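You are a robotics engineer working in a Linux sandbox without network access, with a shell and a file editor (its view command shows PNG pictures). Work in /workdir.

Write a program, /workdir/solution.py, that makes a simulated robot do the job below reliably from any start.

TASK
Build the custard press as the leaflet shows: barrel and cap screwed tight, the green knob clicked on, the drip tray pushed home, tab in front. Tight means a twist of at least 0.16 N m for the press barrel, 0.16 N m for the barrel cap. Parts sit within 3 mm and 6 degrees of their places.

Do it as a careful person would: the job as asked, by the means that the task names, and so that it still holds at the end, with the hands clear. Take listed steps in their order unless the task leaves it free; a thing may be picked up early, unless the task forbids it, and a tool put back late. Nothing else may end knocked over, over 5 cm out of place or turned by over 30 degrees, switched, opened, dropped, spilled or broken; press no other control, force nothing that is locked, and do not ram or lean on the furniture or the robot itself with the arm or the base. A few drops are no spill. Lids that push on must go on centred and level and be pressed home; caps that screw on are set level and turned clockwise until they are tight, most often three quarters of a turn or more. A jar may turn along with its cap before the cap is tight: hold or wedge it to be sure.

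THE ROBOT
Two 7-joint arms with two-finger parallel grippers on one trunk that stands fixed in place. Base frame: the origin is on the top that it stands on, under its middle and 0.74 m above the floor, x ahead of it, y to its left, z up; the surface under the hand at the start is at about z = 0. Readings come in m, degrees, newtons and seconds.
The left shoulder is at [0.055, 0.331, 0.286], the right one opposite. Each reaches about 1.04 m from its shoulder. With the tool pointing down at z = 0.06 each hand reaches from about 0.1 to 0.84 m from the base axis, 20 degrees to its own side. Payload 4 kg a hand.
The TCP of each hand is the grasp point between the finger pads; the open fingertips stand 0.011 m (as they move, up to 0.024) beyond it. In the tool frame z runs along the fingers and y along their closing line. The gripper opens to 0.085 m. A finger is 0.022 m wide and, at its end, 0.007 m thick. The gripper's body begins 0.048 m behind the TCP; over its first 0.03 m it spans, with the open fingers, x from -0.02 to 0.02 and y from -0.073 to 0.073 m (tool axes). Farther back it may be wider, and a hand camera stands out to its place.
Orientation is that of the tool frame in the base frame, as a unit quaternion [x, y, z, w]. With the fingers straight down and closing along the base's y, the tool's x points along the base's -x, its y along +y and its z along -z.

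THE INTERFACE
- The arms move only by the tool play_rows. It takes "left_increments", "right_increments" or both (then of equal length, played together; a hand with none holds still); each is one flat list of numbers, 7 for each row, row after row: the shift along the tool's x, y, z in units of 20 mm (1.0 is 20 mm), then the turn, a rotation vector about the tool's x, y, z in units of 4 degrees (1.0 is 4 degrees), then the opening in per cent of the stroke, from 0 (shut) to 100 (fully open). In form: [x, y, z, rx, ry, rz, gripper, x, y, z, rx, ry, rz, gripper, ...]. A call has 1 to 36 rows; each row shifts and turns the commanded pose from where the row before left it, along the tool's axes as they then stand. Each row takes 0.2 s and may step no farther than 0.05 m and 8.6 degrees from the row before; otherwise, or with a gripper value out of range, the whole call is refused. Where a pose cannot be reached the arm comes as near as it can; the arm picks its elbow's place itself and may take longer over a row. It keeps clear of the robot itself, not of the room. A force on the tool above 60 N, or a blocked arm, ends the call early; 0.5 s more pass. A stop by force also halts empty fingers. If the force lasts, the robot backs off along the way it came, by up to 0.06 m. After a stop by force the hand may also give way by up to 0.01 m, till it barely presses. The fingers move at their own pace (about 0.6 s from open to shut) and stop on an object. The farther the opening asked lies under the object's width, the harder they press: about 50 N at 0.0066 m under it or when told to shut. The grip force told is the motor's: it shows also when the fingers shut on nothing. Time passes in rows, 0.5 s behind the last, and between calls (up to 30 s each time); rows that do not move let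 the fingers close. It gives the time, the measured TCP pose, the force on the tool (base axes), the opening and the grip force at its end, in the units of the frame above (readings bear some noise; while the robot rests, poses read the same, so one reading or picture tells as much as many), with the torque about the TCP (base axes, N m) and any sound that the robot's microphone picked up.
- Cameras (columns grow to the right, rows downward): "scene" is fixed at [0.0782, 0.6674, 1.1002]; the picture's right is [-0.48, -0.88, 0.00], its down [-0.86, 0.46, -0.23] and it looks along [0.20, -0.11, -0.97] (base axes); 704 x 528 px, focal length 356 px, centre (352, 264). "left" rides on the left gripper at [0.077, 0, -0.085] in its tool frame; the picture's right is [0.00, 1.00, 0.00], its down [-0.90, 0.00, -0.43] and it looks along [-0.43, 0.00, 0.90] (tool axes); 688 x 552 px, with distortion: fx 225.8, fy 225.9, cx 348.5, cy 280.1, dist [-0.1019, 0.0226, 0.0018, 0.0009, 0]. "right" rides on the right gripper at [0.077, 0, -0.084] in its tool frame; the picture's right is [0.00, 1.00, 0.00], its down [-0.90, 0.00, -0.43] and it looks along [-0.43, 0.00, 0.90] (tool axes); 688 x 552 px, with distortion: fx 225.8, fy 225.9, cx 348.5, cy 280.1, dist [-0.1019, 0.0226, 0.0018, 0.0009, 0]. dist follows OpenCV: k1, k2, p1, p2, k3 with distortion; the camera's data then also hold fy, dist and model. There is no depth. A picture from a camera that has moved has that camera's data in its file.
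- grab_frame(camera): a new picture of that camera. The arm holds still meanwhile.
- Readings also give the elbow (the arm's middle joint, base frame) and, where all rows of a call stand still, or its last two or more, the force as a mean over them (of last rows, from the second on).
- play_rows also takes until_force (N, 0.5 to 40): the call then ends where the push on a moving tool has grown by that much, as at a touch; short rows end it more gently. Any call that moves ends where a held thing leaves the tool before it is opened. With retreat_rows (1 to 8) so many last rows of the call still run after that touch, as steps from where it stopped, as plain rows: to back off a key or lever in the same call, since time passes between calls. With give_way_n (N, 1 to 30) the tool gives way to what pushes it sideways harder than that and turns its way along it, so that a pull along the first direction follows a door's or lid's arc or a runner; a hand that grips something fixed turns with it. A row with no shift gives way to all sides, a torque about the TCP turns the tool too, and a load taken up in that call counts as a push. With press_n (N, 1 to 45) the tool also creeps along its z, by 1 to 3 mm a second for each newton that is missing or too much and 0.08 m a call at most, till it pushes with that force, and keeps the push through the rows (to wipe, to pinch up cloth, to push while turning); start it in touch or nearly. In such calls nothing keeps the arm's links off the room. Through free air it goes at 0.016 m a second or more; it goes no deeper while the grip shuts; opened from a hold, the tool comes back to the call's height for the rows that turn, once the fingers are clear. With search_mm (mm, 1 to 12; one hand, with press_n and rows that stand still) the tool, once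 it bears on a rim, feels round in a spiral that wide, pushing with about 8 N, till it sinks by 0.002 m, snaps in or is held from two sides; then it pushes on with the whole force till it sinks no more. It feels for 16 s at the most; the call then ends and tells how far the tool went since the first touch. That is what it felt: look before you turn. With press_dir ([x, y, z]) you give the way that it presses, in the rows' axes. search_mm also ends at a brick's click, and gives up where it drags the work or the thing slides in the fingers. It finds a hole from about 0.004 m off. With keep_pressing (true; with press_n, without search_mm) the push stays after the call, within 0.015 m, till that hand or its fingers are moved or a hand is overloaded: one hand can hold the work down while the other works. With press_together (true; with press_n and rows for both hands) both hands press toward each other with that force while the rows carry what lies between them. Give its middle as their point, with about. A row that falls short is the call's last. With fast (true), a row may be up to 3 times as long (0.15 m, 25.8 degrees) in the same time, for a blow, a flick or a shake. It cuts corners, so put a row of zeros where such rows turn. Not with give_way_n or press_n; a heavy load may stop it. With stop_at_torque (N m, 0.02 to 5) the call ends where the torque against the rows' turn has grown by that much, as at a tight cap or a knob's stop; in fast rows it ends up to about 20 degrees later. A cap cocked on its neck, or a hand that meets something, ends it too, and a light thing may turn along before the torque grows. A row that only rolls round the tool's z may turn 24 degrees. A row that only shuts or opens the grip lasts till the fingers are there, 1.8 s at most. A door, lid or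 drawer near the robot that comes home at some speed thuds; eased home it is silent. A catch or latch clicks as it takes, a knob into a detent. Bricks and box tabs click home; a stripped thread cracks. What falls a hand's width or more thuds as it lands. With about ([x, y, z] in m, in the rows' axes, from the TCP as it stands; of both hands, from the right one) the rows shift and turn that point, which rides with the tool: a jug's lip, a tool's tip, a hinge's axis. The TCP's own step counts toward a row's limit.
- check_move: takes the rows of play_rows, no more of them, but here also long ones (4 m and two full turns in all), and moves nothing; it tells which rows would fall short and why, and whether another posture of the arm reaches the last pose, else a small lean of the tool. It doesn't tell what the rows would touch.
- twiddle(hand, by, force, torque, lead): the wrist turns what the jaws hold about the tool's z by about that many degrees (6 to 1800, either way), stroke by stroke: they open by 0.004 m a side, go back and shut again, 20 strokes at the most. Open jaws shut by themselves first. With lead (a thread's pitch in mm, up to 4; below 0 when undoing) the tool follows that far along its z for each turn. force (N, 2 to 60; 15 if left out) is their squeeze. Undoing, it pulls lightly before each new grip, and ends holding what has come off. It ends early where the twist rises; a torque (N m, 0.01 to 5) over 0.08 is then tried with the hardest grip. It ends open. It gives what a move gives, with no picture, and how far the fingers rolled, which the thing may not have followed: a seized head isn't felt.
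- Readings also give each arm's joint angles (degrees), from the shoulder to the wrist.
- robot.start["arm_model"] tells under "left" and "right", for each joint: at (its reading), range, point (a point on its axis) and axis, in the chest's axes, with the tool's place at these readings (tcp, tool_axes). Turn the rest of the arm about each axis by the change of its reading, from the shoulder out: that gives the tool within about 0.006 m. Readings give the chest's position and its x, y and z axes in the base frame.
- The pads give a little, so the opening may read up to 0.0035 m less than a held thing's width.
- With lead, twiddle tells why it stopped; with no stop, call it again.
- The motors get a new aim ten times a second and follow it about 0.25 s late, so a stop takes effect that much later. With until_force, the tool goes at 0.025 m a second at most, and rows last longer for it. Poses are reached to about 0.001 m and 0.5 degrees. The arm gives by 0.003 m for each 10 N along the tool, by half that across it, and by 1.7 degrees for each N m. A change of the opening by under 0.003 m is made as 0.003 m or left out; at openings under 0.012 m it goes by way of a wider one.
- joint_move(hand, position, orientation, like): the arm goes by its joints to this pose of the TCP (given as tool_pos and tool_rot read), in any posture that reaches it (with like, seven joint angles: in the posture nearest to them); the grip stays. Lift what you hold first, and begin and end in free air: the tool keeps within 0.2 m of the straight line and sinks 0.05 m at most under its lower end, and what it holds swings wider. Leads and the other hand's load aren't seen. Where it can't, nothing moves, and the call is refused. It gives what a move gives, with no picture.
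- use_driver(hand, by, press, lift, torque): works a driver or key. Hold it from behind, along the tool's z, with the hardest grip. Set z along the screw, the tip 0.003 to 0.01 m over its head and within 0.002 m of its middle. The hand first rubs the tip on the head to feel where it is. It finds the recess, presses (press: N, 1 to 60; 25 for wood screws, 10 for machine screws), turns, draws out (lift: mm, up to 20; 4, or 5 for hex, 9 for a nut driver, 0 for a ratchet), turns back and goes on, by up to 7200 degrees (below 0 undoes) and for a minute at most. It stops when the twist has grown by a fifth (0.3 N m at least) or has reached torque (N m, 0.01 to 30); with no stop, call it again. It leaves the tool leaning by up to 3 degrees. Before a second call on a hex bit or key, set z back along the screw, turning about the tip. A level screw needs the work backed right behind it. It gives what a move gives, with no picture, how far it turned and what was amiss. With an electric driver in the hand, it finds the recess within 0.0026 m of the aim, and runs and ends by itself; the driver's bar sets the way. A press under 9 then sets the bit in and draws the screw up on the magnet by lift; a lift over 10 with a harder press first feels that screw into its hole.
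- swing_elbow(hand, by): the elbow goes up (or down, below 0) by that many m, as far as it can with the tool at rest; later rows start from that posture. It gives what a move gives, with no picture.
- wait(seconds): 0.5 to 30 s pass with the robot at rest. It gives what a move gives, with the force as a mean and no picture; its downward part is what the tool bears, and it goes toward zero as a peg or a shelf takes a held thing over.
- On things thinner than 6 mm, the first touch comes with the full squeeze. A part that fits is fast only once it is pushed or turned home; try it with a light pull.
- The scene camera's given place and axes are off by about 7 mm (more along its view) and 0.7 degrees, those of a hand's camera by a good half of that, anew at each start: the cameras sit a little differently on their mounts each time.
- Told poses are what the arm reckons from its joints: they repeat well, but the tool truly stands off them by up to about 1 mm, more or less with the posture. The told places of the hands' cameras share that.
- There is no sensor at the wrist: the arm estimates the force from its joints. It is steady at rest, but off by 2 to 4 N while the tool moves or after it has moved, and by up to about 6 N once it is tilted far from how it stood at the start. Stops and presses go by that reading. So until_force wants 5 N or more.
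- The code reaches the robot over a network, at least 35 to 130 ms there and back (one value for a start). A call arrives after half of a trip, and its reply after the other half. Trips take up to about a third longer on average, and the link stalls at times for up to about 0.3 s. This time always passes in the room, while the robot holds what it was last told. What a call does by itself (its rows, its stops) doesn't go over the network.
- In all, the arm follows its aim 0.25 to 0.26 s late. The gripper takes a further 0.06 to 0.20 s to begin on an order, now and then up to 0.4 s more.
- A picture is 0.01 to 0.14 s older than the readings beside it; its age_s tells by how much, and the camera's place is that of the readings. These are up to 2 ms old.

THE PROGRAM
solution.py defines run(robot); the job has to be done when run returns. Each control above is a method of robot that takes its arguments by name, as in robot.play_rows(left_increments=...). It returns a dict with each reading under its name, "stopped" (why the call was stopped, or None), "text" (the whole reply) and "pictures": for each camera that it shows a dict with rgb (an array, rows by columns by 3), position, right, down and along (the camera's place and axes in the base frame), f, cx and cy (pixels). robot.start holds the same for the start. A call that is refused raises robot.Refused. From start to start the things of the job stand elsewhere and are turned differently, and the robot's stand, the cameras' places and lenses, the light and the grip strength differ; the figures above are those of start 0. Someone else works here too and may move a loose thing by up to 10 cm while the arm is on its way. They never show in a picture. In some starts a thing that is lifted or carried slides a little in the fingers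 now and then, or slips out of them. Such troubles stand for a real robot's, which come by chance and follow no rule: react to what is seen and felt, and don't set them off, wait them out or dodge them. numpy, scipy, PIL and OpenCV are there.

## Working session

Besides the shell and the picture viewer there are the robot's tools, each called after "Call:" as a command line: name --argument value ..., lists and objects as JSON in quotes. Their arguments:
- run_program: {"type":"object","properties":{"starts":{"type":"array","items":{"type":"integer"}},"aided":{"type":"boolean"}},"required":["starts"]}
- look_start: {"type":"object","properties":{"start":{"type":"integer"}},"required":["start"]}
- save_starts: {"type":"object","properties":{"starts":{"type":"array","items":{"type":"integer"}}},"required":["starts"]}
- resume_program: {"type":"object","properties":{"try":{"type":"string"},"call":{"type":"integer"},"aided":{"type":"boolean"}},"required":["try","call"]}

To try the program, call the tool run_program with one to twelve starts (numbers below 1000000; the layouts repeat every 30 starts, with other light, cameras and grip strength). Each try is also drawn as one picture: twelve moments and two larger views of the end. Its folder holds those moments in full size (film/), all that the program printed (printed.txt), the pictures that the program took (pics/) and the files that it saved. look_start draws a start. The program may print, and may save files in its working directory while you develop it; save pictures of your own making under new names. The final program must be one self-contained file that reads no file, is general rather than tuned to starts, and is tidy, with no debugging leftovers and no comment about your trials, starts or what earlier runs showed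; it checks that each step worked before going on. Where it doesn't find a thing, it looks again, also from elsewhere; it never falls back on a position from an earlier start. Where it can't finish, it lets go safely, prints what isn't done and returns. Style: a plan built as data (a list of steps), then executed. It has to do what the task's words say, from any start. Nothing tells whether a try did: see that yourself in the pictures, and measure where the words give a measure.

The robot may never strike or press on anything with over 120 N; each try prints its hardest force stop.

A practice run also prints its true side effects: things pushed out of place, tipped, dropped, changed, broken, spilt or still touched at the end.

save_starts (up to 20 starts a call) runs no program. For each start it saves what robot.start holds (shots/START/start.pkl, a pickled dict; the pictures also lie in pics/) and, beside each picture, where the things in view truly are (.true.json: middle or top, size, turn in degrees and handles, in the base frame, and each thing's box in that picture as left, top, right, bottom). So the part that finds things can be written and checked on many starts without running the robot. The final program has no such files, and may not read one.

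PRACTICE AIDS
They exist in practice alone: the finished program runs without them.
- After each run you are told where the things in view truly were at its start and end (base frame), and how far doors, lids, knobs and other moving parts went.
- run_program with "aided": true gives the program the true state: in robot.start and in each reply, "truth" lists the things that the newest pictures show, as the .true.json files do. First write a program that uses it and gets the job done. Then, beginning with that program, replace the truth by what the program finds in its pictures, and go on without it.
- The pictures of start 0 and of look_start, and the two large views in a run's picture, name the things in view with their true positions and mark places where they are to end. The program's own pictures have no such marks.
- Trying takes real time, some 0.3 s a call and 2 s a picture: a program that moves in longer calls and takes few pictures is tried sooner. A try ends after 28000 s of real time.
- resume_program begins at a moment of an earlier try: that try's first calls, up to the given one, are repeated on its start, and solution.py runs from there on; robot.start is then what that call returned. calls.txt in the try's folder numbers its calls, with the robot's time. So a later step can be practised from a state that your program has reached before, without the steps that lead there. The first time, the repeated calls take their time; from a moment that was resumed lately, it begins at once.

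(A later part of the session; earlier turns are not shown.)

```bash
cd /workdir && ls && wc -l src/*
```

```text
__pycache__
b.sh
build.sh
dev
joints.txt
lg.sh
log.txt
pics
runs
shots
solution.py
src
start0
sum.sh
truth.py
v
views.pkl
   79 src/10_geometry.py
  115 src/20_shape.py
  100 src/30_parts.py
  415 src/40_vision.py
  190 src/50_arm.py
  221 src/60_planner.py
  631 src/70_worker.py
   54 src/80_plan.py
 1805 total
```

```bash
cd /workdir && cat src/10_geometry.py src/20_shape.py src/30_parts.py
```

```text
import contextlib
import copy
import itertools
import re
from collections import namedtuple
from functools import cached_property

import cv2
import numpy as np
from numpy.linalg import inv, norm
from scipy.spatial.transform import Rotation

# ----------------------------------------------------------------------------
# Geometry. Poses are 4 x 4 matrices; lengths are in m and angles in degrees.
# ----------------------------------------------------------------------------

MM = 0.001
X, Y, Z = np.eye(3)


def unit(v):
    v = np.asarray(v, float)
    return v / np.maximum(norm(v, axis=-1, keepdims=True), 1e-12)


def frame(position=(0, 0, 0), axes=np.eye(3)):
    pose = np.eye(4)
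    pose[:3, :3], pose[:3, 3] = axes, position
    return pose


def shift(x=0.0, y=0.0, z=0.0):
    return frame((x, y, z))


def turn(axis, degrees):
    return frame(axes=cv2.Rodrigues(unit(axis) * np.radians(degrees))[0])


def nudge(six):
    """The pose for a shift (m) and a rotation vector (degrees)."""
    return frame(six[:3], cv2.Rodrigues(np.radians(np.asarray(six[3:], float)))[0])


def carry(pose, points):
    return np.asarray(points, float) @ pose[:3, :3].T + pose[:3, 3]


def heading(v):
    return np.degrees(np.arctan2(v[1], v[0]))


def toward(degrees):
    return np.array([np.cos(np.radians(degrees)), np.sin(np.radians(degrees)), 0.0])


def swept(a, b, axis):
    """The angles by which the vectors a turn into the vectors b about these axes."""
    return np.degrees(np.arctan2((np.cross(a, b) * axis).sum(-1), (a * b).sum(-1)))


def angle(a, b):
    return np.degrees(np.arccos(np.clip(unit(a) @ unit(b), -1, 1)))


def rotation_between(a, b):
    """The rotation vector (degrees, in the axes of a) that turns pose a into pose b."""
    return Rotation.from_matrix(a[:3, :3].T @ b[:3, :3]).as_rotvec(degrees=True)


def between(a, b, share):
    pose = a @ nudge([0, 0, 0, *(rotation_between(a, b) * share)])
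    pose[:3, 3] = a[:3, 3] + share * (b[:3, 3] - a[:3, 3])
    return pose


def pointing_down(position, yaw, pitch=0.0):
    """A tool pose with its camera toward yaw; a positive pitch leans the hand that way."""
    return frame(position) @ turn(Z, yaw) @ turn(Y, pitch) @ turn(X, 180)


class Shape:
    """A solid, given in mm: an outline (r, z) turned about z, and boxes.

    Upright bores (x, y, r, floor) and cuts (a point and the outward normal) take away from the boxes.
    Its marks are the edges that a picture shows: circles (x, y, r, z), lines (two points)
    and the flanks of turned surfaces (two outline points).
    """

    GRID = 0.25 * MM

    def __init__(self, outline=(), boxes=(), bores=(), cuts=(), circles=(), lines=(), flanks=()):
        self.outline = np.reshape(outline, (-1, 2)) * MM
        self.boxes = np.reshape(boxes, (-1, 3, 2)) * MM
        self.bores = np.reshape(bores, (-1, 4)) * MM
        self.cuts = np.reshape(cuts, (-1, 2, 3)) * MM
        self.circles = np.reshape(circles, (-1, 4)) * MM
        self.lines = np.reshape(lines, (-1, 2, 3)) * MM
        self.flanks = np.reshape(flanks, (-1, 2, 2)) * MM

    @cached_property
    def section(self):
        """Signed distances to the outline, on a grid over r and z."""
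        low = self.outline[:, 1].min() - 0.02
        size = ((self.outline.max(0) - [0, low] + 0.02) / self.GRID).astype(int)
        mask = np.zeros(size[::-1], np.uint8)
        corners = (self.outline - [0, low]) / self.GRID
        cv2.fillPoly(mask, [np.round(corners).astype(np.int32)], 1)
        outer, inner = (cv2.distanceTransform(m, cv2.DIST_L2, 5) for m in (1 - mask, mask))
        return low, np.where(mask, 1 - inner, outer) * self.GRID

    @cached_property
    def skin(self):
        """Points spread over the surface."""
        points = [np.zeros((0, 3))]
        for a, b in zip(self.outline, np.roll(self.outline, -1, 0)):
            for radius, z in np.linspace(a, b, int(norm(b - a) / 0.007) + 1, False):
                turns = np.linspace(0, 2 * np.pi, 4 * int(radius / 0.005) + 4, False)
                points.append(np.c_[radius * np.cos(turns), radius * np.sin(turns), z + 0 * turns])
        for box in self.boxes:
            step = max(0.01, np.ptp(box, axis=1).max() / 12)
            points.append(list(itertools.product(*(np.linspace(lo, hi, int((hi - lo) / step) + 2) for lo, hi in box))))
        points = np.vstack(points)
        return points[np.abs(self.distance(points)) < 0.6 * MM]

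    @cached_property
    def middle(self):
        return (self.skin.min(0) + self.skin.max(0)) / 2

    @cached_property
    def radius(self):
        return norm(self.skin - self.middle, axis=1).max()

    def distance(self, points):
        """How far points lie outside the solid (below 0: inside)."""
        x, y, z = np.moveaxis(points, -1, 0)
        gap = np.full(x.shape, np.inf)
        for box in self.boxes:
            dx, dy, dz = (np.maximum(lo - c, c - hi) for c, (lo, hi) in zip((x, y, z), box))
            out = np.sqrt(np.maximum(dx, 0) ** 2 + np.maximum(dy, 0) ** 2 + np.maximum(dz, 0) ** 2)
            gap = np.minimum(gap, out + np.minimum(np.maximum(np.maximum(dx, dy), dz), 0))
        for bx, by, radius, floor in self.bores:
            gap = np.maximum(gap, np.minimum(radius - np.hypot(x - bx, y - by), z - floor))
        for point, normal in self.cuts:
            gap = np.maximum(gap, (points - point) @ unit(normal))
        if len(self.outline):
            low, table = self.section
            row, col = (z - low) / self.GRID, np.hypot(x, y) / self.GRID
            i, j = np.clip(row, 0, table.shape[0] - 1), np.minimum(col, table.shape[1] - 1)
            near = table[(i + 0.5).astype(int), (j + 0.5).astype(int)]
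            gap = np.minimum(gap, near + np.hypot(row - i, col - j) * self.GRID)
        return gap

    def hides(self, points, eye):
        """Which of the points this solid hides from the eye."""
        rays = unit(eye - points)
        along = ((self.middle - points) * rays).sum(1)
        chord = np.sqrt(np.maximum(self.radius ** 2 - norm(self.middle - points, axis=1) ** 2 + along ** 2, 0))
        run, end = np.maximum(along - chord, 0.8 * MM), np.minimum(along + chord, norm(eye - points, axis=1))
        hidden = np.zeros(len(points), bool)
        while len(live := np.flatnonzero((run < end) & ~hidden)):
            gap = self.distance(points[live, None] + rays[live, None] * (run[live, None] + [0, MM, 2 * MM])[..., None])
            hidden[live] = gap.min(1) < -0.15 * MM
            run[live] += 2 * MM + np.maximum(gap[:, 2], MM)
        return hidden

    def marks(self, eye, spacing):
        """Points on the edges as seen from the eye, and the edges' directions there."""
        points, tangents = [], []
        for x, y, radius, z in self.circles:
            a = np.linspace(0, 2 * np.pi, max(10, int(2 * np.pi * radius / spacing)), False)
            points.append(np.c_[x + radius * np.cos(a), y + radius * np.sin(a), z + 0 * a])
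            tangents.append(np.c_[-np.sin(a), np.cos(a), 0 * a])
        lines = list(self.lines)
        for (r0, z0), (r1, z1) in self.flanks:
            cosine = (r0 + (r1 - r0) * (eye[2] - z0) / (z1 - z0)) / max(norm(eye[:2]), MM)
            for side in (-1, 1) if abs(cosine) < 0.97 else ():
                out = toward(heading(eye) + side * np.degrees(np.arccos(cosine)))
                lines.append((out * r0 + Z * z0, out * r1 + Z * z1))
        for a, b in lines:
            count = max(1, int(norm(b - a) / spacing))
            points.append(a + np.outer((np.arange(count) + 0.5) / count, b - a))
            tangents.append(np.tile(unit(b - a), (count, 1)))
        return np.vstack(points), np.vstack(tangents)


def rim(x0, x1, y0, y1, heights, inset=0.0):
    """The four sides of a level rectangle at these heights, each shortened by inset at both ends."""
    return ([((x0 + inset, y, z), (x1 - inset, y, z)) for y in (y0, y1) for z in heights]
            + [((x, y0 + inset, z), (x, y1 - inset, z)) for x in (x0, x1) for z in heights])


def rings(*corners):
    return [(0, 0, r, z) for r, z in corners]
# ----------------------------------------------------------------------------
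# The things of the job. Sizes in this section are in mm.
# ----------------------------------------------------------------------------

class Part:
    """A kind of thing: its shape and colour, the tilts it can rest at and where it is held.

    A pinch is a point (x, y, z), the yaw of the hand there, the width between the pads
    and how far the fingertips should reach past the point. Paint is some points that show its colour.
    """

    def __init__(self, name, shape, colour, pinches=(), tilts=(0,), paint=()):
        self.name, self.shape, self.colour, self.pinches, self.tilts = name, shape, colour, pinches, tilts
        self.round = not len(shape.boxes)
        self.paint = np.multiply(paint, MM) if paint else np.random.default_rng(0).permutation(shape.skin)[:80]

    def resting(self, tilt):
        """The pose on the table at this tilt, with the part's middle over the origin."""
        pose = turn(Y, tilt) @ frame(-self.shape.middle * [not self.round, not self.round, 1])
        return shift(z=-carry(pose, self.shape.skin)[:, 2].min()) @ pose


def nozzle(name, colour):
    return Part(name, Shape(
        outline=[(6, 0), (8, 0), (14, 12), (14, 25), (23.5, 25), (23.5, 33), (15, 33), (15, 36), (11, 36), (11, 12)],
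        circles=rings((23.5, 33), (23.5, 25), (15, 36), (11, 36), (8, 0)),
        flanks=[((8, 0), (14, 12)), ((14, 12), (14, 25)), ((23.5, 25), (23.5, 33))]),
        colour, pinches=[(0, 0, 31, 0, 47, 6), (0, 0, 13, 0, 28, 3)], tilts=(0, 58, 180))


STEEL_NOZZLE, BLUE_NOZZLE = nozzle("steel nozzle", "grey"), nozzle("blue nozzle", "blue")

STAND = Part("stand", Shape(
    outline=[(15.5, 60), (22.9, 60), (22.9, 74), (15.5, 74)],
    boxes=[((-61.8, 74.8), (-99.7, 49.7), (0, 11.5)), ((-54, 116), (-36, 36), (58.5, 66)),
           ((-52, -42), (-30, 30), (10, 59)), ((42, 52), (-30, 30), (10, 59)),
           ((-45.5, -40.6), (-61, 30), (10, 18)), ((40.6, 45.5), (-61, 30), (10, 18)),
           ((-39, 39), (36, 41), (10, 20))],
    bores=[(0, 0, 15.5, 30), (86, 0, 14.6, 30)],
    circles=[*rings((22.9, 74), (15.5, 74)), (86, 0, 14.6, 66)],
    lines=[*rim(-61.8, 74.8, -99.7, 49.7, (0, 11.5), 4), *rim(-54, 116, -36, 36, (58.5, 66), 4)]), "cream")

TRAY = Part("drip tray", Shape(
    boxes=[((-38.3, 38.3), (-40.6, 40.6), (0, 1.8)), ((-15.4, 15.4), (-43.8, -41), (0, 35.8)),
           ((-38.3, -36.5), (-40.6, 40.6), (0, 14)), ((36.5, 38.3), (-40.6, 40.6), (0, 14)),
           ((-38.3, 38.3), (-40.6, -38.8), (0, 14)), ((-38.3, 38.3), (38.8, 40.6), (0, 14))],
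    lines=[*rim(-38.3, 38.3, -40.6, 40.6, [14], 5), *rim(-37.1, 37.1, -39.4, 39.4, [1.8], 4),
           *rim(-15.4, 15.4, -43.8, -41, [35.8]), *[((x, -40.6, 15), (x, -40.6, 35)) for x in (-15.4, 15.4)]]),
    "grey", pinches=[(0, -42.5, 30, yaw, 31 if yaw % 180 else 4, 9) for yaw in (90, 0, 270, 180)])
TAB_FACE = shift(0, -43.8 * MM, 20 * MM)

RING = Part("seal ring", Shape(
    outline=[(16, 0), (23.4, 0), (23.4, 6), (16, 6)],
    circles=rings((23.4, 6), (23.4, 0), (16, 6), (16, 0))), "red", pinches=[(0, 17, 4, 0, 11, 0)])

BARREL = Part("barrel", Shape(
    outline=[(25.5, 0), (29.8, 0), (29.8, 28), (23.4, 28), (23.4, 86), (24, 86), (24, 95), (21.2, 95), (21.2, 21),
             (25.5, 21)],
    circles=rings((29.8, 0), (25.5, 0), (29.8, 28), (24, 95), (21.2, 95)),
    flanks=[((29.8, 0), (29.8, 28)), ((23.4, 28), (23.4, 86))]),
    "grey", pinches=[(0, 0, 72, 0, 48, 12), (0, 0, 16, 0, 60, 8)], tilts=(0, 95, 180))

PISTON = Part("piston", Shape(
    outline=[(0, 0), (20.3, 0), (20.3, 13.2), (5, 13.2), (5, 124), (0, 124)],
    circles=rings((20.3, 0), (20.3, 13.2), (5, 124)), flanks=[((20.3, 0), (20.3, 13.2)), ((5, 15), (5, 124))]),
    "grey", pinches=[(0, 0, 108, 0, 10, 12), (0, 0, 55, 0, 10, 8)], tilts=(0, 98),
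    paint=[*(r * toward(a) + 9 * Z for r in (11, 19) for a in range(0, 360, 30)), *(z * Z for z in (40, 80, 122))])

CAP = Part("barrel cap", Shape(
    outline=[(25.5, 0), (29.3, 0), (29.3, 17.8), (6.1, 17.8), (6.1, 13), (25.5, 13)],
    circles=rings((29.3, 0), (25.5, 0), (29.3, 17.8), (6.1, 17.8), (6.1, 13)), flanks=[((29.3, 0), (29.3, 17.8))]),
    "black", pinches=[(0, 0, 14, 0, 59, 9), (0, 0, 5, 0, 59, 5)], tilts=(0, 90, 180))

COLLAR = Part("collar", Shape(
    outline=[(5.6, 0), (11.8, 0), (11.8, 20), (5.6, 20)],
    circles=rings((11.8, 0), (11.8, 20), (5.6, 20), (5.6, 0)), flanks=[((11.8, 0), (11.8, 20))]),
    "orange", pinches=[(0, 0, 14, 0, 24, 8)], tilts=(0, 90))

KNOB = Part("knob", Shape(
    outline=[(5.2, 0), (11.6, 0), (11.6, 15), (21, 18.5), (21, 28), (16, 32), (0, 32), (0, 14), (5.2, 14)],
    circles=rings((11.6, 0), (5.2, 0), (21, 18.5), (21, 28)), flanks=[((11.6, 0), (11.6, 15)), ((21, 18.5), (21, 28))]),
    "green", pinches=[(0, 0, 25, 0, 42, 7), (0, 0, 3, 0, 23, 4)], tilts=(0, 64, 180))

HOLDER = Part("ring holder", Shape(
    outline=[(0, 30), (19.5, 30), (19.5, 43), (14, 43), (14, 46), (0, 46)],
    boxes=[((-100, 100), (-30, 30), (0, 35.2))],
    circles=[(x, 0, 15.6, 35.2) for x in (-68, 68)], lines=rim(-100, 100, -30, 30, [35.2], 3)), "wood")

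LEAFLET = Part("leaflet", Shape(
    boxes=[((-211, 211), (-94, 110), (0, 268))], cuts=[((0, -94, 0), (0, -100, 53))],
    lines=[((-205, -94, 0), (205, -94, 0)), *[((x, -94, 0), (x, -41, 100)) for x in (-211, 211)]]),
    "paper", paint=[(x, -94 + 0.53 * z, z) for x in range(-200, 201, 25) for z in (8, 32, 64)])
LEAFLET_FRONT = MM * np.array([(x, -104, 0) for x in range(-200, 201, 25)]
                              + [(x, y, 0) for x in (-221, 221) for y in (-90, -75, -60, -45)])

ARM_BASE = Shape(outline=[(0, 0), (47, 0), (47, 280), (0, 280)])
OTHER_ARM = Shape(outline=[(0, 0), (90, 0), (90, 700), (0, 700)])
POLE = Shape(outline=[(0, 0), (45, 0), (45, 800), (0, 800)])
POLE_FOOT = Shape(outline=[(0, 0), (62, 0), (62, 30), (45, 110), (0, 110)])
WALL = Shape(boxes=[((-900, 900), (130, 400), (0, 900))])
```

```bash
cd /workdir && cat src/40_vision.py
```

```text
# ----------------------------------------------------------------------------
# Seeing. Solids are pairs of a shape and its pose.
# ----------------------------------------------------------------------------

# Ranges of log(red / green), log(blue / green) and log(brightness), each less the table's.
COLOURS = {
    "table": ((-0.06, 0.045), (-0.08, 0.04), (-1.3, 0.5)),
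    "cream": ((0.12, 0.24), (-0.2, 0.05), (-0.7, 1)),
    "paper": ((0.12, 0.2), (0.02, 0.1), (-0.3, 1)),
    "grey": ((0.035, 0.26), (-0.02, 0.22), (-1.2, 1)),
    "black": ((-0.05, 0.3), (0.0, 0.3), (-4, -0.3)),
    "wood": ((0.25, 0.5), (-0.45, -0.12), (-1.3, 0.4)),
    "red": ((0.6, 4), (-0.36, 0.15), (-2, 1)),
    "orange": ((0.45, 1.6), (-3, -0.3), (-1.5, 1)),
    "green": ((-3, -0.2), (-3, -0.15), (-2, 1)),
    "blue": ((-3, -0.05), (0.3, 3), (-2, 1)),
}
SEEN = 1
BIT = {"any": SEEN, **{name: 2 << i for i, name in enumerate(COLOURS)}}
GLARE = BIT["cream"] | BIT["paper"] | BIT["grey"]
BALL = unit([p for p in itertools.product((-1, 0, 1), repeat=3) if any(p)])

# How far a fit may shift (m) and turn (degrees) a thing, along and about three axes.
RESTING = (0.02, 0.02, 0, 0, 0, 10)
LEVEL = (0.004, 0.004, 0.004, 0, 0, 6)
GRIPPED = (0, 0.001, 0, 0, 0, 0.5)
CREEPING = (0.0002, 0.0002, 0.0002, 0, 0.2, 0.1)
SLIDING = (0.003, 0.0005, 0.003, 0.2, 4, 0.2)
MOUNT_PLAY = (0.004, 0.004, 0.006, 0.5, 0.5, 0.5)
FREELY = {"play": (0.004, 0.004, 0.004, 6, 6, 6), "reaches": (6, 4, 3, 2, 1.5, 1.5)}

Sighting = namedtuple("Sighting", "quality pose mount")


def best(sightings):
    return max(sightings, key=lambda sighting: sighting.quality, default=Sighting(0, None, None))


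def foremost(scored, count):
    """Of pairs of a score and an item, the items with the highest scores."""
    return [item for _, item in sorted(scored, key=lambda pair: -pair[0])[:count]]


def table_colour(rgb):
    """The median of the pale green pixels, or None if there are few."""
    pixels = rgb[::4, ::4].reshape(-1, 3) + 4.0
    red, blue = (np.log(pixels[:, i] / pixels[:, 1]) for i in (0, 2))
    green = (red + blue < -0.13) & (red > -0.35) & (red < -0.03) & (blue > -0.35) & (pixels[:, 1] > 70)
    return np.median(pixels[green], 0) if green.mean() > 0.04 else None


def camera_pose(picture):
    axes = Rotation.from_matrix(np.transpose([picture[key] for key in ("right", "down", "along")]))
    return frame(picture["position"], axes.as_matrix())


class View:
    """One picture of the hand camera: where things fall in it, its colours and its edges."""

    def __init__(self, picture, tool, width, table, mount):
        self.tool, self.width = tool, width
        self.focal, self.centre = np.array([picture["f"], picture["fy"]]), np.array([picture["cx"], picture["cy"]])
        self.rgb, self.distortion, self.table = picture["rgb"], picture["dist"], table
        self.gain = 150 / table[1]
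        self.correct(mount)

    def correct(self, mount):
        """Take the camera to sit at this pose in the tool's frame."""
        self.pose = self.tool @ mount
        self.labels = self.colours() * self.uncovered()

    @property
    def eye(self):
        return self.pose[:3, 3]

    def project(self, points):
        x, y, z = np.moveaxis(carry(inv(self.pose), points), -1, 0)
        x, y = (np.clip(c / np.maximum(z, 1e-4), -4, 4) for c in (x, y))
        k1, k2, p1, p2, k3 = self.distortion
        r2 = x * x + y * y
        scale = 1 + r2 * (k1 + r2 * (k2 + r2 * k3)) + 2 * (p1 * y + p2 * x)
        return np.stack([x * scale + p2 * r2, y * scale + p1 * r2], -1) * self.focal + self.centre

    def shows(self, points):
        """The colour bits at these points; 0 outside the picture and behind the hand."""
        return sample(self.labels, self.project(points))

    def colours(self):
        logs = np.log((cv2.GaussianBlur(np.float32(self.rgb), (0, 0), 0.7) + 4) / np.float32(self.table))
        features = np.dstack([logs[..., 0] - logs[..., 1], logs[..., 2] - logs[..., 1], logs.mean(2)])
        labels, cross = np.full(features.shape[:2], SEEN, np.uint16), cv2.getStructuringElement(cv2.MORPH_CROSS, (3, 3))
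        for name, ranges in COLOURS.items():
            grow = cv2.erode if name == "table" else cv2.dilate
            labels[grow(cv2.inRange(features, *np.transpose(ranges)), cross) > 0] |= BIT[name]
        labels[(self.rgb[..., 0] > 248) & (self.rgb[..., 2] > 200)] |= GLARE
        return labels

    def uncovered(self):
        mask = np.zeros(self.rgb.shape[:2], np.uint8)
        mask[4:-4, 4:-4] = 1
        for x, y, z, radius in np.vstack(hand_spheres(self.width)):
            if x < 0.03 and z > -0.09:
                self.blank(mask, carry(self.tool, [x, y, z] + BALL * (radius * (1.3 if z < -0.03 else 1) + 1.5 * MM)))
        return mask

    def blank(self, layer, points):
        """Clear the layer within the outline of these points."""
        pixels = self.project(points[carry(inv(self.pose), points)[:, 2] > 0.005])
        if len(pixels):
            cv2.fillConvexPoly(layer, cv2.convexHull(np.round(pixels).astype(np.int32)), 0)

    @cached_property
    def grain(self):
        """For each pixel, how clearly an edge runs near it, and the doubled angle of its normal."""
        red, green, blue = cv2.split(cv2.GaussianBlur(self.rgb * np.float32(self.gain), (0, 0), 0.8))
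        tensor = 0
        for layer in ((red + green + blue) / 3, 1.5 * (red - green), 1.5 * (blue - green)):
            gx, gy = (cv2.Sobel(layer, cv2.CV_32F, *order, scale=1 / 8) for order in ((1, 0), (0, 1)))
            tensor = tensor + np.dstack([gx * gx - gy * gy, 2 * gx * gy, gx * gx + gy * gy])
        tensor = cv2.GaussianBlur(tensor, (0, 0), 0.8)
        return np.float16(tensor[..., :2] / (tensor[..., 2:] + 25))

    def agreement(self, pixels, normals):
        """For each set of pixels, how well edges with these normals run through them."""
        doubled = np.c_[normals[:, 0] ** 2 - normals[:, 1] ** 2, 2 * normals[:, 0] * normals[:, 1]]
        return np.tensordot(np.float64(sample(self.grain, pixels)), doubled, 2)

    def open_to(self, points, solids):
        """Which of the points are in the picture and not hidden."""
        keep = self.shows(points) > 0
        for shape, pose in solids:
            keep[keep] = ~shape.hides(carry(inv(pose), points[keep]), carry(inv(pose), self.eye))
        return keep

    def marks(self, shape, pose, solids=(), spacing=3.0):
        """The shape's visible edge points, their pixels and the edges' normals in the picture."""
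        eye = carry(inv(pose), self.eye)
        points, tangents = shape.marks(eye, max(spacing * norm(eye - shape.middle) / self.focal[0], shape.radius / 30))
        keep = self.open_to(carry(pose, points), [(shape, pose), *solids])
        points, ahead = carry(pose, points[keep]), carry(pose, points[keep] + 0.1 * MM * tangents[keep])
        pixels = self.project(points)
        return points, pixels, unit(self.project(ahead) - pixels)[:, ::-1] * [1, -1]

    def edges(self, pixels, normals, reach):
        """How far along each normal the likeliest edge lies (pixels), and how clear it is (0 to 1)."""
        steps = np.arange(-reach - 1, reach + 1.01, 0.25)
        places, along = pixels[:, None] + steps[:, None] * normals[:, None], normals[:, None, ::-1] * [1, -1]
        image = np.float32(self.rgb)
        left, middle, right = (cv2.remap(image, np.float32(places + k * along), None, cv2.INTER_CUBIC)
                               for k in (-1, 0, 1))
        profile = (left + middle + right) / 3
        slope = self.gain * norm(profile[:, 4:] - profile[:, :-4], axis=-1)
        before, here, after = slope[:, :-2], slope[:, 1:-1], slope[:, 2:]
        merit = np.where((here > before) & (here >= after), here * np.exp(-(steps[3:-3] / reach) ** 2), 0)
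        peak = np.arange(len(pixels)), merit.argmax(1)
        fine = 0.125 * (before - after)[peak] / np.minimum((before + after - 2 * here)[peak], -1e-6)
        across = self.gain * norm((left - right)[:, 3:-3][peak], axis=-1) / 2
        clear = np.clip((here[peak] - 1.5 * across - 3) / 10, 0, 1) * (merit[peak] > 0)
        return steps[3:-3][peak[1]] + np.clip(fine, -0.25, 0.25), clear


def sample(layer, pixels):
    cols, rows = (np.clip(pixels[..., i] + 0.5, 0, layer.shape[1 - i] - 1).astype(int) for i in (0, 1))
    return layer[rows, cols]


def levers(points, pulls, pivot):
    """How pixel offsets with these gradients grow with a shift and a turn in the pivot's axes."""
    return np.c_[pulls @ pivot[:3, :3], np.radians(np.cross(points - pivot[:3, 3], pulls) @ pivot[:3, :3])]


def crowded(pixels, normals):
    """Which edge points have another edge running close beside them."""
    apart = pixels[None] - pixels[:, None]
    across = np.abs((apart * normals[:, None]).sum(-1))
    return ((across > 0.7) & (norm(apart, axis=-1) < 3.2) & (np.abs(normals @ normals.T) > 0.93)).any(1)


def fit(part, pose, views, solids=(), play=RESTING, axes=np.eye(3), reaches=(4, 3, 2, 1.5, 1.5), mount_play=0):
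    """Move the part within its play till its edges lie on those of the pictures.

    With mount_play the camera's place on the hand is fitted too.
    """
    spread, state = np.r_[play, np.broadcast_to(mount_play, 6)], np.zeros(12)
    pivot, start = frame(carry(pose, part.shape.middle), axes), pose
    cameras, views = [view.pose for view in views], [copy.copy(view) for view in views]
    for reach in reaches:
        table = [np.zeros((0, 15))]
        for view in views:
            points, pixels, normals = view.marks(part.shape, pose, solids)
            if len(points):
                pulls = np.transpose([((view.project(points + 0.1 * MM * axis) - pixels) * normals).sum(1)
                                      for axis in (X, Y, Z)]) / (0.1 * MM)
                slopes = np.c_[levers(points, pulls, pivot), -levers(points, pulls, view.pose)] * spread
                table.append(np.c_[slopes, *view.edges(pixels, normals, reach), 1 - 0.8 * crowded(pixels, normals)])
        table, step = np.vstack(table), np.zeros(12)
        slopes, (offsets, clear, alone) = table[:, :12], table[:, 12:].T
        for _ in range(6):
            weighted = slopes.T * clear * alone / (1 + ((offsets - slopes @ step) / (0.3 * reach)) ** 2) ** 2
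            step = np.linalg.solve(weighted @ slopes + np.eye(12), weighted @ offsets - state)
        state = state + step
        pose = pivot @ nudge((state * spread)[:6]) @ inv(pivot) @ start
        for view, camera in zip(views, cameras):
            view.pose = camera @ nudge((state * spread)[6:])
    found = (clear * alone) @ np.exp(-(offsets - slopes @ step) ** 2) / (alone.sum() + 8)
    return Sighting(found * painted(part, pose, views, solids) ** 0.5, pose, inv(views[0].tool) @ views[0].pose)


class Tracing:
    """The edges of a shape just as one picture shows them. It stands in for the shape in later fits."""

    def __init__(self, shape, pose, view):
        points, pixels, normals = view.marks(shape, pose, spacing=2)
        offsets, clear = view.edges(pixels, normals, 2.5)
        across, along = (ways @ view.pose[:3, :2].T for ways in (normals, normals[:, ::-1] * [1, -1]))
        points = points + across * (offsets * carry(inv(view.pose), points)[:, 2] / view.focal[0])[:, None]
        self.points, self.tangents = carry(inv(pose), points[clear > 0.4]), along[clear > 0.4] @ pose[:3, :3]
        self.middle, self.radius = shape.middle, shape.radius

    def marks(self, eye, spacing):
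        return self.points, self.tangents

    def hides(self, points, eye):
        return np.zeros(len(points), bool)


def follow_in_hand(part, holds, view, solids):
    """A sighting of a held part that has had these poses in the tool's frame and may have slid since."""
    def sight(start, play, reaches):
        return fit(part, view.tool @ start, [view], solids, play, view.tool[:3, :3], reaches)

    stayed = best(sight(held, CREEPING, (2.5, 1.5, 1.5)) for held in holds)
    if stayed.quality > 0.7 or not len(part.shape.points):
        return stayed
    points, tangents = (carry(holds[-1], part.shape.points + k * part.shape.tangents)[::2] for k in (0, 0.1 * MM))
    shifts = MM * np.array([(x, 0, z) for x in np.arange(-8.4, 8.5, 0.7) for z in np.arange(-7, 11, 0.7)])
    starts = []
    for pitch in np.arange(-24, 25, 1.5):
        swivel = shift(z=0.012) @ turn(Y, pitch) @ shift(z=-0.012)
        here, ahead = (view.project(carry(view.tool @ swivel, p)) for p in (points, tangents))
        pixels = view.project(carry(view.tool, carry(swivel, points) + shifts[:, None]))
        scores = view.agreement(pixels, unit(ahead - here)[:, ::-1] * [1, -1]) / len(points)
        scores -= 0.002 * abs(pitch) + 5 * norm(shifts, axis=1)
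        starts.append((scores.max(), frame(shifts[scores.argmax()]) @ swivel @ holds[-1]))
    slid = best(sight(start, SLIDING, (3, 2, 1.5, 1.5)) for start in foremost(starts, 4))
    return slid if slid.quality > max(0.42, stayed.quality + 0.22) else stayed


def painted(part, pose, views, solids):
    """The share of the part, as far as it is in sight, that has its colour."""
    points = carry(pose, part.paint)
    labels = np.concatenate([view.shows(points[view.open_to(points, solids)]) for view in views])
    return (labels & BIT[part.colour] > 0).sum() / (len(labels) + 1)


def fit_near(part, poses, views, solids=(), **options):
    """The best fit from those of the poses, or of small level shifts of them, whose edges agree best."""
    span = max(13.5, 80 * part.shape.radius)
    shifts = np.array(list(itertools.product(np.arange(-span, span + 1, 1.5) * MM, repeat=2)))
    starts = []
    for pose in poses:
        total = np.zeros(len(shifts))
        for view in views:
            points, pixels, normals = view.marks(part.shape, pose, solids, spacing=5)
            moves = np.array([view.project(points + MM * axis) - pixels for axis in (X, Y)]) / MM
            total += view.agreement(pixels + np.tensordot(shifts, moves, 1), normals)
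        starts.append((total.max(), shift(*shifts[total.argmax()]) @ pose))
    return best(fit(part, start, views, solids, **options) for start in foremost(starts, 3))


def leaning(part, pose):
    """The pose tilted in various ways, with the part's lowest point as high as it was."""
    middle, floor = frame(carry(pose, part.shape.middle)), carry(pose, part.shape.skin)[:, 2].min()
    for way, tilt in itertools.product(range(0, 360, 30), (8, 16, 25)):
        tilted = middle @ turn(toward(way), tilt) @ inv(middle) @ pose
        yield shift(z=floor - carry(tilted, part.shape.skin)[:, 2].min()) @ tilted


def supported(part, pose, solids):
    """Whether the table or a flat top of one of the solids is right under the part."""
    points = carry(pose, part.shape.skin)
    lowest = points[points[:, 2] < points[:, 2].min() + 2 * MM]
    gaps = [shape.distance(carry(inv(place), lowest)).min() for shape, place in solids if len(shape.boxes)]
    return lowest[0, 2] < 0.005 or any(abs(gap) < 0.004 for gap in gaps)


def overlaps(part, pose, solids):
    """Whether the part would reach well into one of the solids."""
    points = carry(pose, part.shape.skin)
    return any(shape.distance(carry(inv(place), points)).min() < -3 * MM for shape, place in solids)


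def fringe(part, pose):
    """Points on the table a little outside the part's footprint."""
    if part is LEAFLET:
        return carry(pose, LEAFLET_FRONT)
    points = carry(pose, part.shape.skin)
    ways = np.array([toward(a) for a in range(5, 360, 20)])
    corners = (points[(points @ ways.T).argmax(0)] + 0.012 * ways) * [1, 1, 0]
    return np.vstack([corners, (corners + np.roll(corners, 1, 0)) / 2])


class Field:
    """A grid over a stretch of the table, with what some views show at its cells, level by level."""

    CELL, LEVEL, MARGIN = 0.004, 0.008, 60

    def __init__(self, views, low, high):
        self.views = views
        xs, ys = (np.arange(a, b, self.CELL) for a, b in zip(low, high))
        self.ground = np.stack(np.meshgrid(xs, ys, [0.0], indexing="ij"), -1)[:, :, 0]
        self.labels, self.shares = {}, {}

    def at(self, level):
        if level not in self.labels:
            self.labels[level] = np.array([view.shows(self.ground + level * self.LEVEL * Z) for view in self.views])
        return self.labels[level]

    @cached_property
    def table(self):
        """The cells within the outline of the table."""
        green = np.uint8((self.at(0) & BIT["table"]).any(0))
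        mask, cells = np.zeros_like(green), cv2.findNonZero(cv2.morphologyEx(green, cv2.MORPH_OPEN, np.ones((7, 7))))
        return (mask if cells is None else cv2.fillConvexPoly(mask, cv2.convexHull(cells), 1)) > 0

    def share(self, colour, level):
        """How well the views agree on this colour; for the table, one view that shows it is enough."""
        if (colour, level) not in self.shares:
            hits = (self.at(level) & BIT[colour] > 0).sum(0)
            share = hits > 0 if colour == "table" else (hits / ((self.at(level) > 0).sum(0) + 0.2)) ** 2
            self.shares[colour, level] = np.pad(np.uint8(255 * share), self.MARGIN)
        return self.shares[colour, level]

    def match(self, colour, points):
        """For each cell, how well the points have this colour if their origin stands there."""
        total = np.zeros(self.ground.shape[:2], np.uint16)
        for i, j, level in np.round(points / [self.CELL, self.CELL, self.LEVEL]).astype(int):
            i, j = (min(max(k + self.MARGIN, 0), 2 * self.MARGIN) for k in (i, j))
            total += self.share(colour, level)[i:i + total.shape[0], j:j + total.shape[1]]
        return total / np.float32(255 * len(points))

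    def room(self, solids):
        """For each cell, how far it lies from the footprints of the solids."""
        free = np.ones(self.ground.shape[:2], np.uint8)
        for shape, pose in solids:
            points = carry(pose, shape.skin)
            cells = (points[points[:, 2] < 0.05] - self.ground[0, 0])[:, 1::-1] / self.CELL
            if len(cells):
                cv2.fillConvexPoly(free, cv2.convexHull(np.round(cells).astype(np.int32)), 0)
        return cv2.distanceTransform(free, cv2.DIST_L2, 5) * self.CELL

    def guesses(self, part, rest, solids):
        """For each likely place of a part that rests like this, the poses that suit its colour there."""
        steps = 1 if part.round and abs(rest[2, 2]) > 0.99 else int(min(90, part.shape.radius * 800))
        poses = [turn(Z, yaw) @ rest for yaw in np.linspace(0, 360, steps, False)]
        scores = np.array([self.match(part.colour, carry(pose, part.paint))
                           * (0.1 + self.match("table", fringe(part, pose)) ** 2) for pose in poses], np.float16)
        inland = cv2.erode(np.uint8(self.table), np.ones((7, 7))) > 0
        peaks = np.float32(scores.max(0) * np.where(inland | (part is LEAFLET), 1, 0.2))
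        size = int(0.6 * part.shape.radius / self.CELL) * 2 + 1
        tops = (peaks == cv2.dilate(peaks, np.ones((size, size)))) & (peaks > 0.015)
        if carry(rest, part.shape.skin)[:, 2].min() < 0.005:
            tops &= self.room(solids) > min(0.5 * part.shape.radius, 0.016)
        spots = []
        for spot in self.ground[tops][np.argsort(-peaks[tops])][:30]:
            near = norm(self.ground - spot, axis=-1) < 0.3 * part.shape.radius
            cells, local = self.ground[near], scores[:, near]
            places = [frame(cells[row.argmax()]) @ pose for pose, row in zip(poses, local)
                      if row.max() >= 0.7 * local.max()]
            if supported(part, places[0], solids) and all(norm(spot - other) > 0.01 for other in spots):
                spots.append(spot)
                yield places

    def best_views(self, part, pose, solids, count=3):
        """The views that show most of the part, and largest."""
        points = carry(pose, part.paint)
        merits = [view.open_to(points, solids).mean() ** 2 / norm(view.eye - points.mean(0)) for view in self.views]
        return foremost([pair for pair in zip(merits, self.views) if pair[0] > 0.3 * max(merits)], count)

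    def search(self, part, rest, solids, count=7):
        """Sightings of a part that rests like this."""
        return [fit_near(part, poses, views, solids)
                for poses in itertools.islice(self.guesses(part, rest, solids), count)
                if (views := self.best_views(part, poses[0], solids))]


class Clutter:
    """Whatever stands on the table beside the known solids, and all that lies beyond its edge."""

    TOPS = np.array([12, 24, 36, 50, 66, 85, 110, 140, 180, 230, 290]) * MM
    MARGIN = 0.008

    def __init__(self, field, solids):
        self.corner, layers = field.ground[0, 0, :2], []
        for view in field.views:
            known = np.ones(view.labels.shape, np.uint8)
            for shape, pose in solids:
                view.blank(known, carry(pose, shape.skin))
            layers.append(view.labels * (cv2.erode(known, np.ones((7, 7))) | (view.labels & BIT["table"] > 0)))
        standing, distances = field.table.copy(), []
        for bottom in np.r_[0.002, self.TOPS[:-1]]:
            points = field.ground[standing] + bottom * Z
            labels = np.array([sample(layer, view.project(points)) for view, layer in zip(field.views, layers)])
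            standing[standing] = ~(labels & BIT["table"]).any(0) & ((labels > 0).sum(0) >= 2)
            standing = cv2.morphologyEx(np.uint8(standing), cv2.MORPH_OPEN, np.ones((3, 3))) > 0
            taken = standing | ~field.table & (bottom < 0.03)
            distances.append(np.minimum(cv2.distanceTransform(np.uint8(~taken), cv2.DIST_L2, 5), 100) * field.CELL)
        self.distances = np.dstack(distances)

    def depth(self, centres, radii):
        """How deep each set of spheres comes into the clutter's margin."""
        i, j = (np.clip((centres[..., k] - self.corner[k]) / Field.CELL + 0.5, 0, self.distances.shape[k] - 1).astype(int)
                for k in (0, 1))
        gaps = np.hypot(self.distances[i, j], np.maximum(centres[..., 2:] - self.TOPS, 0)).min(-1)
        return np.maximum(radii + self.MARGIN - gaps, 0).max(-1)
```

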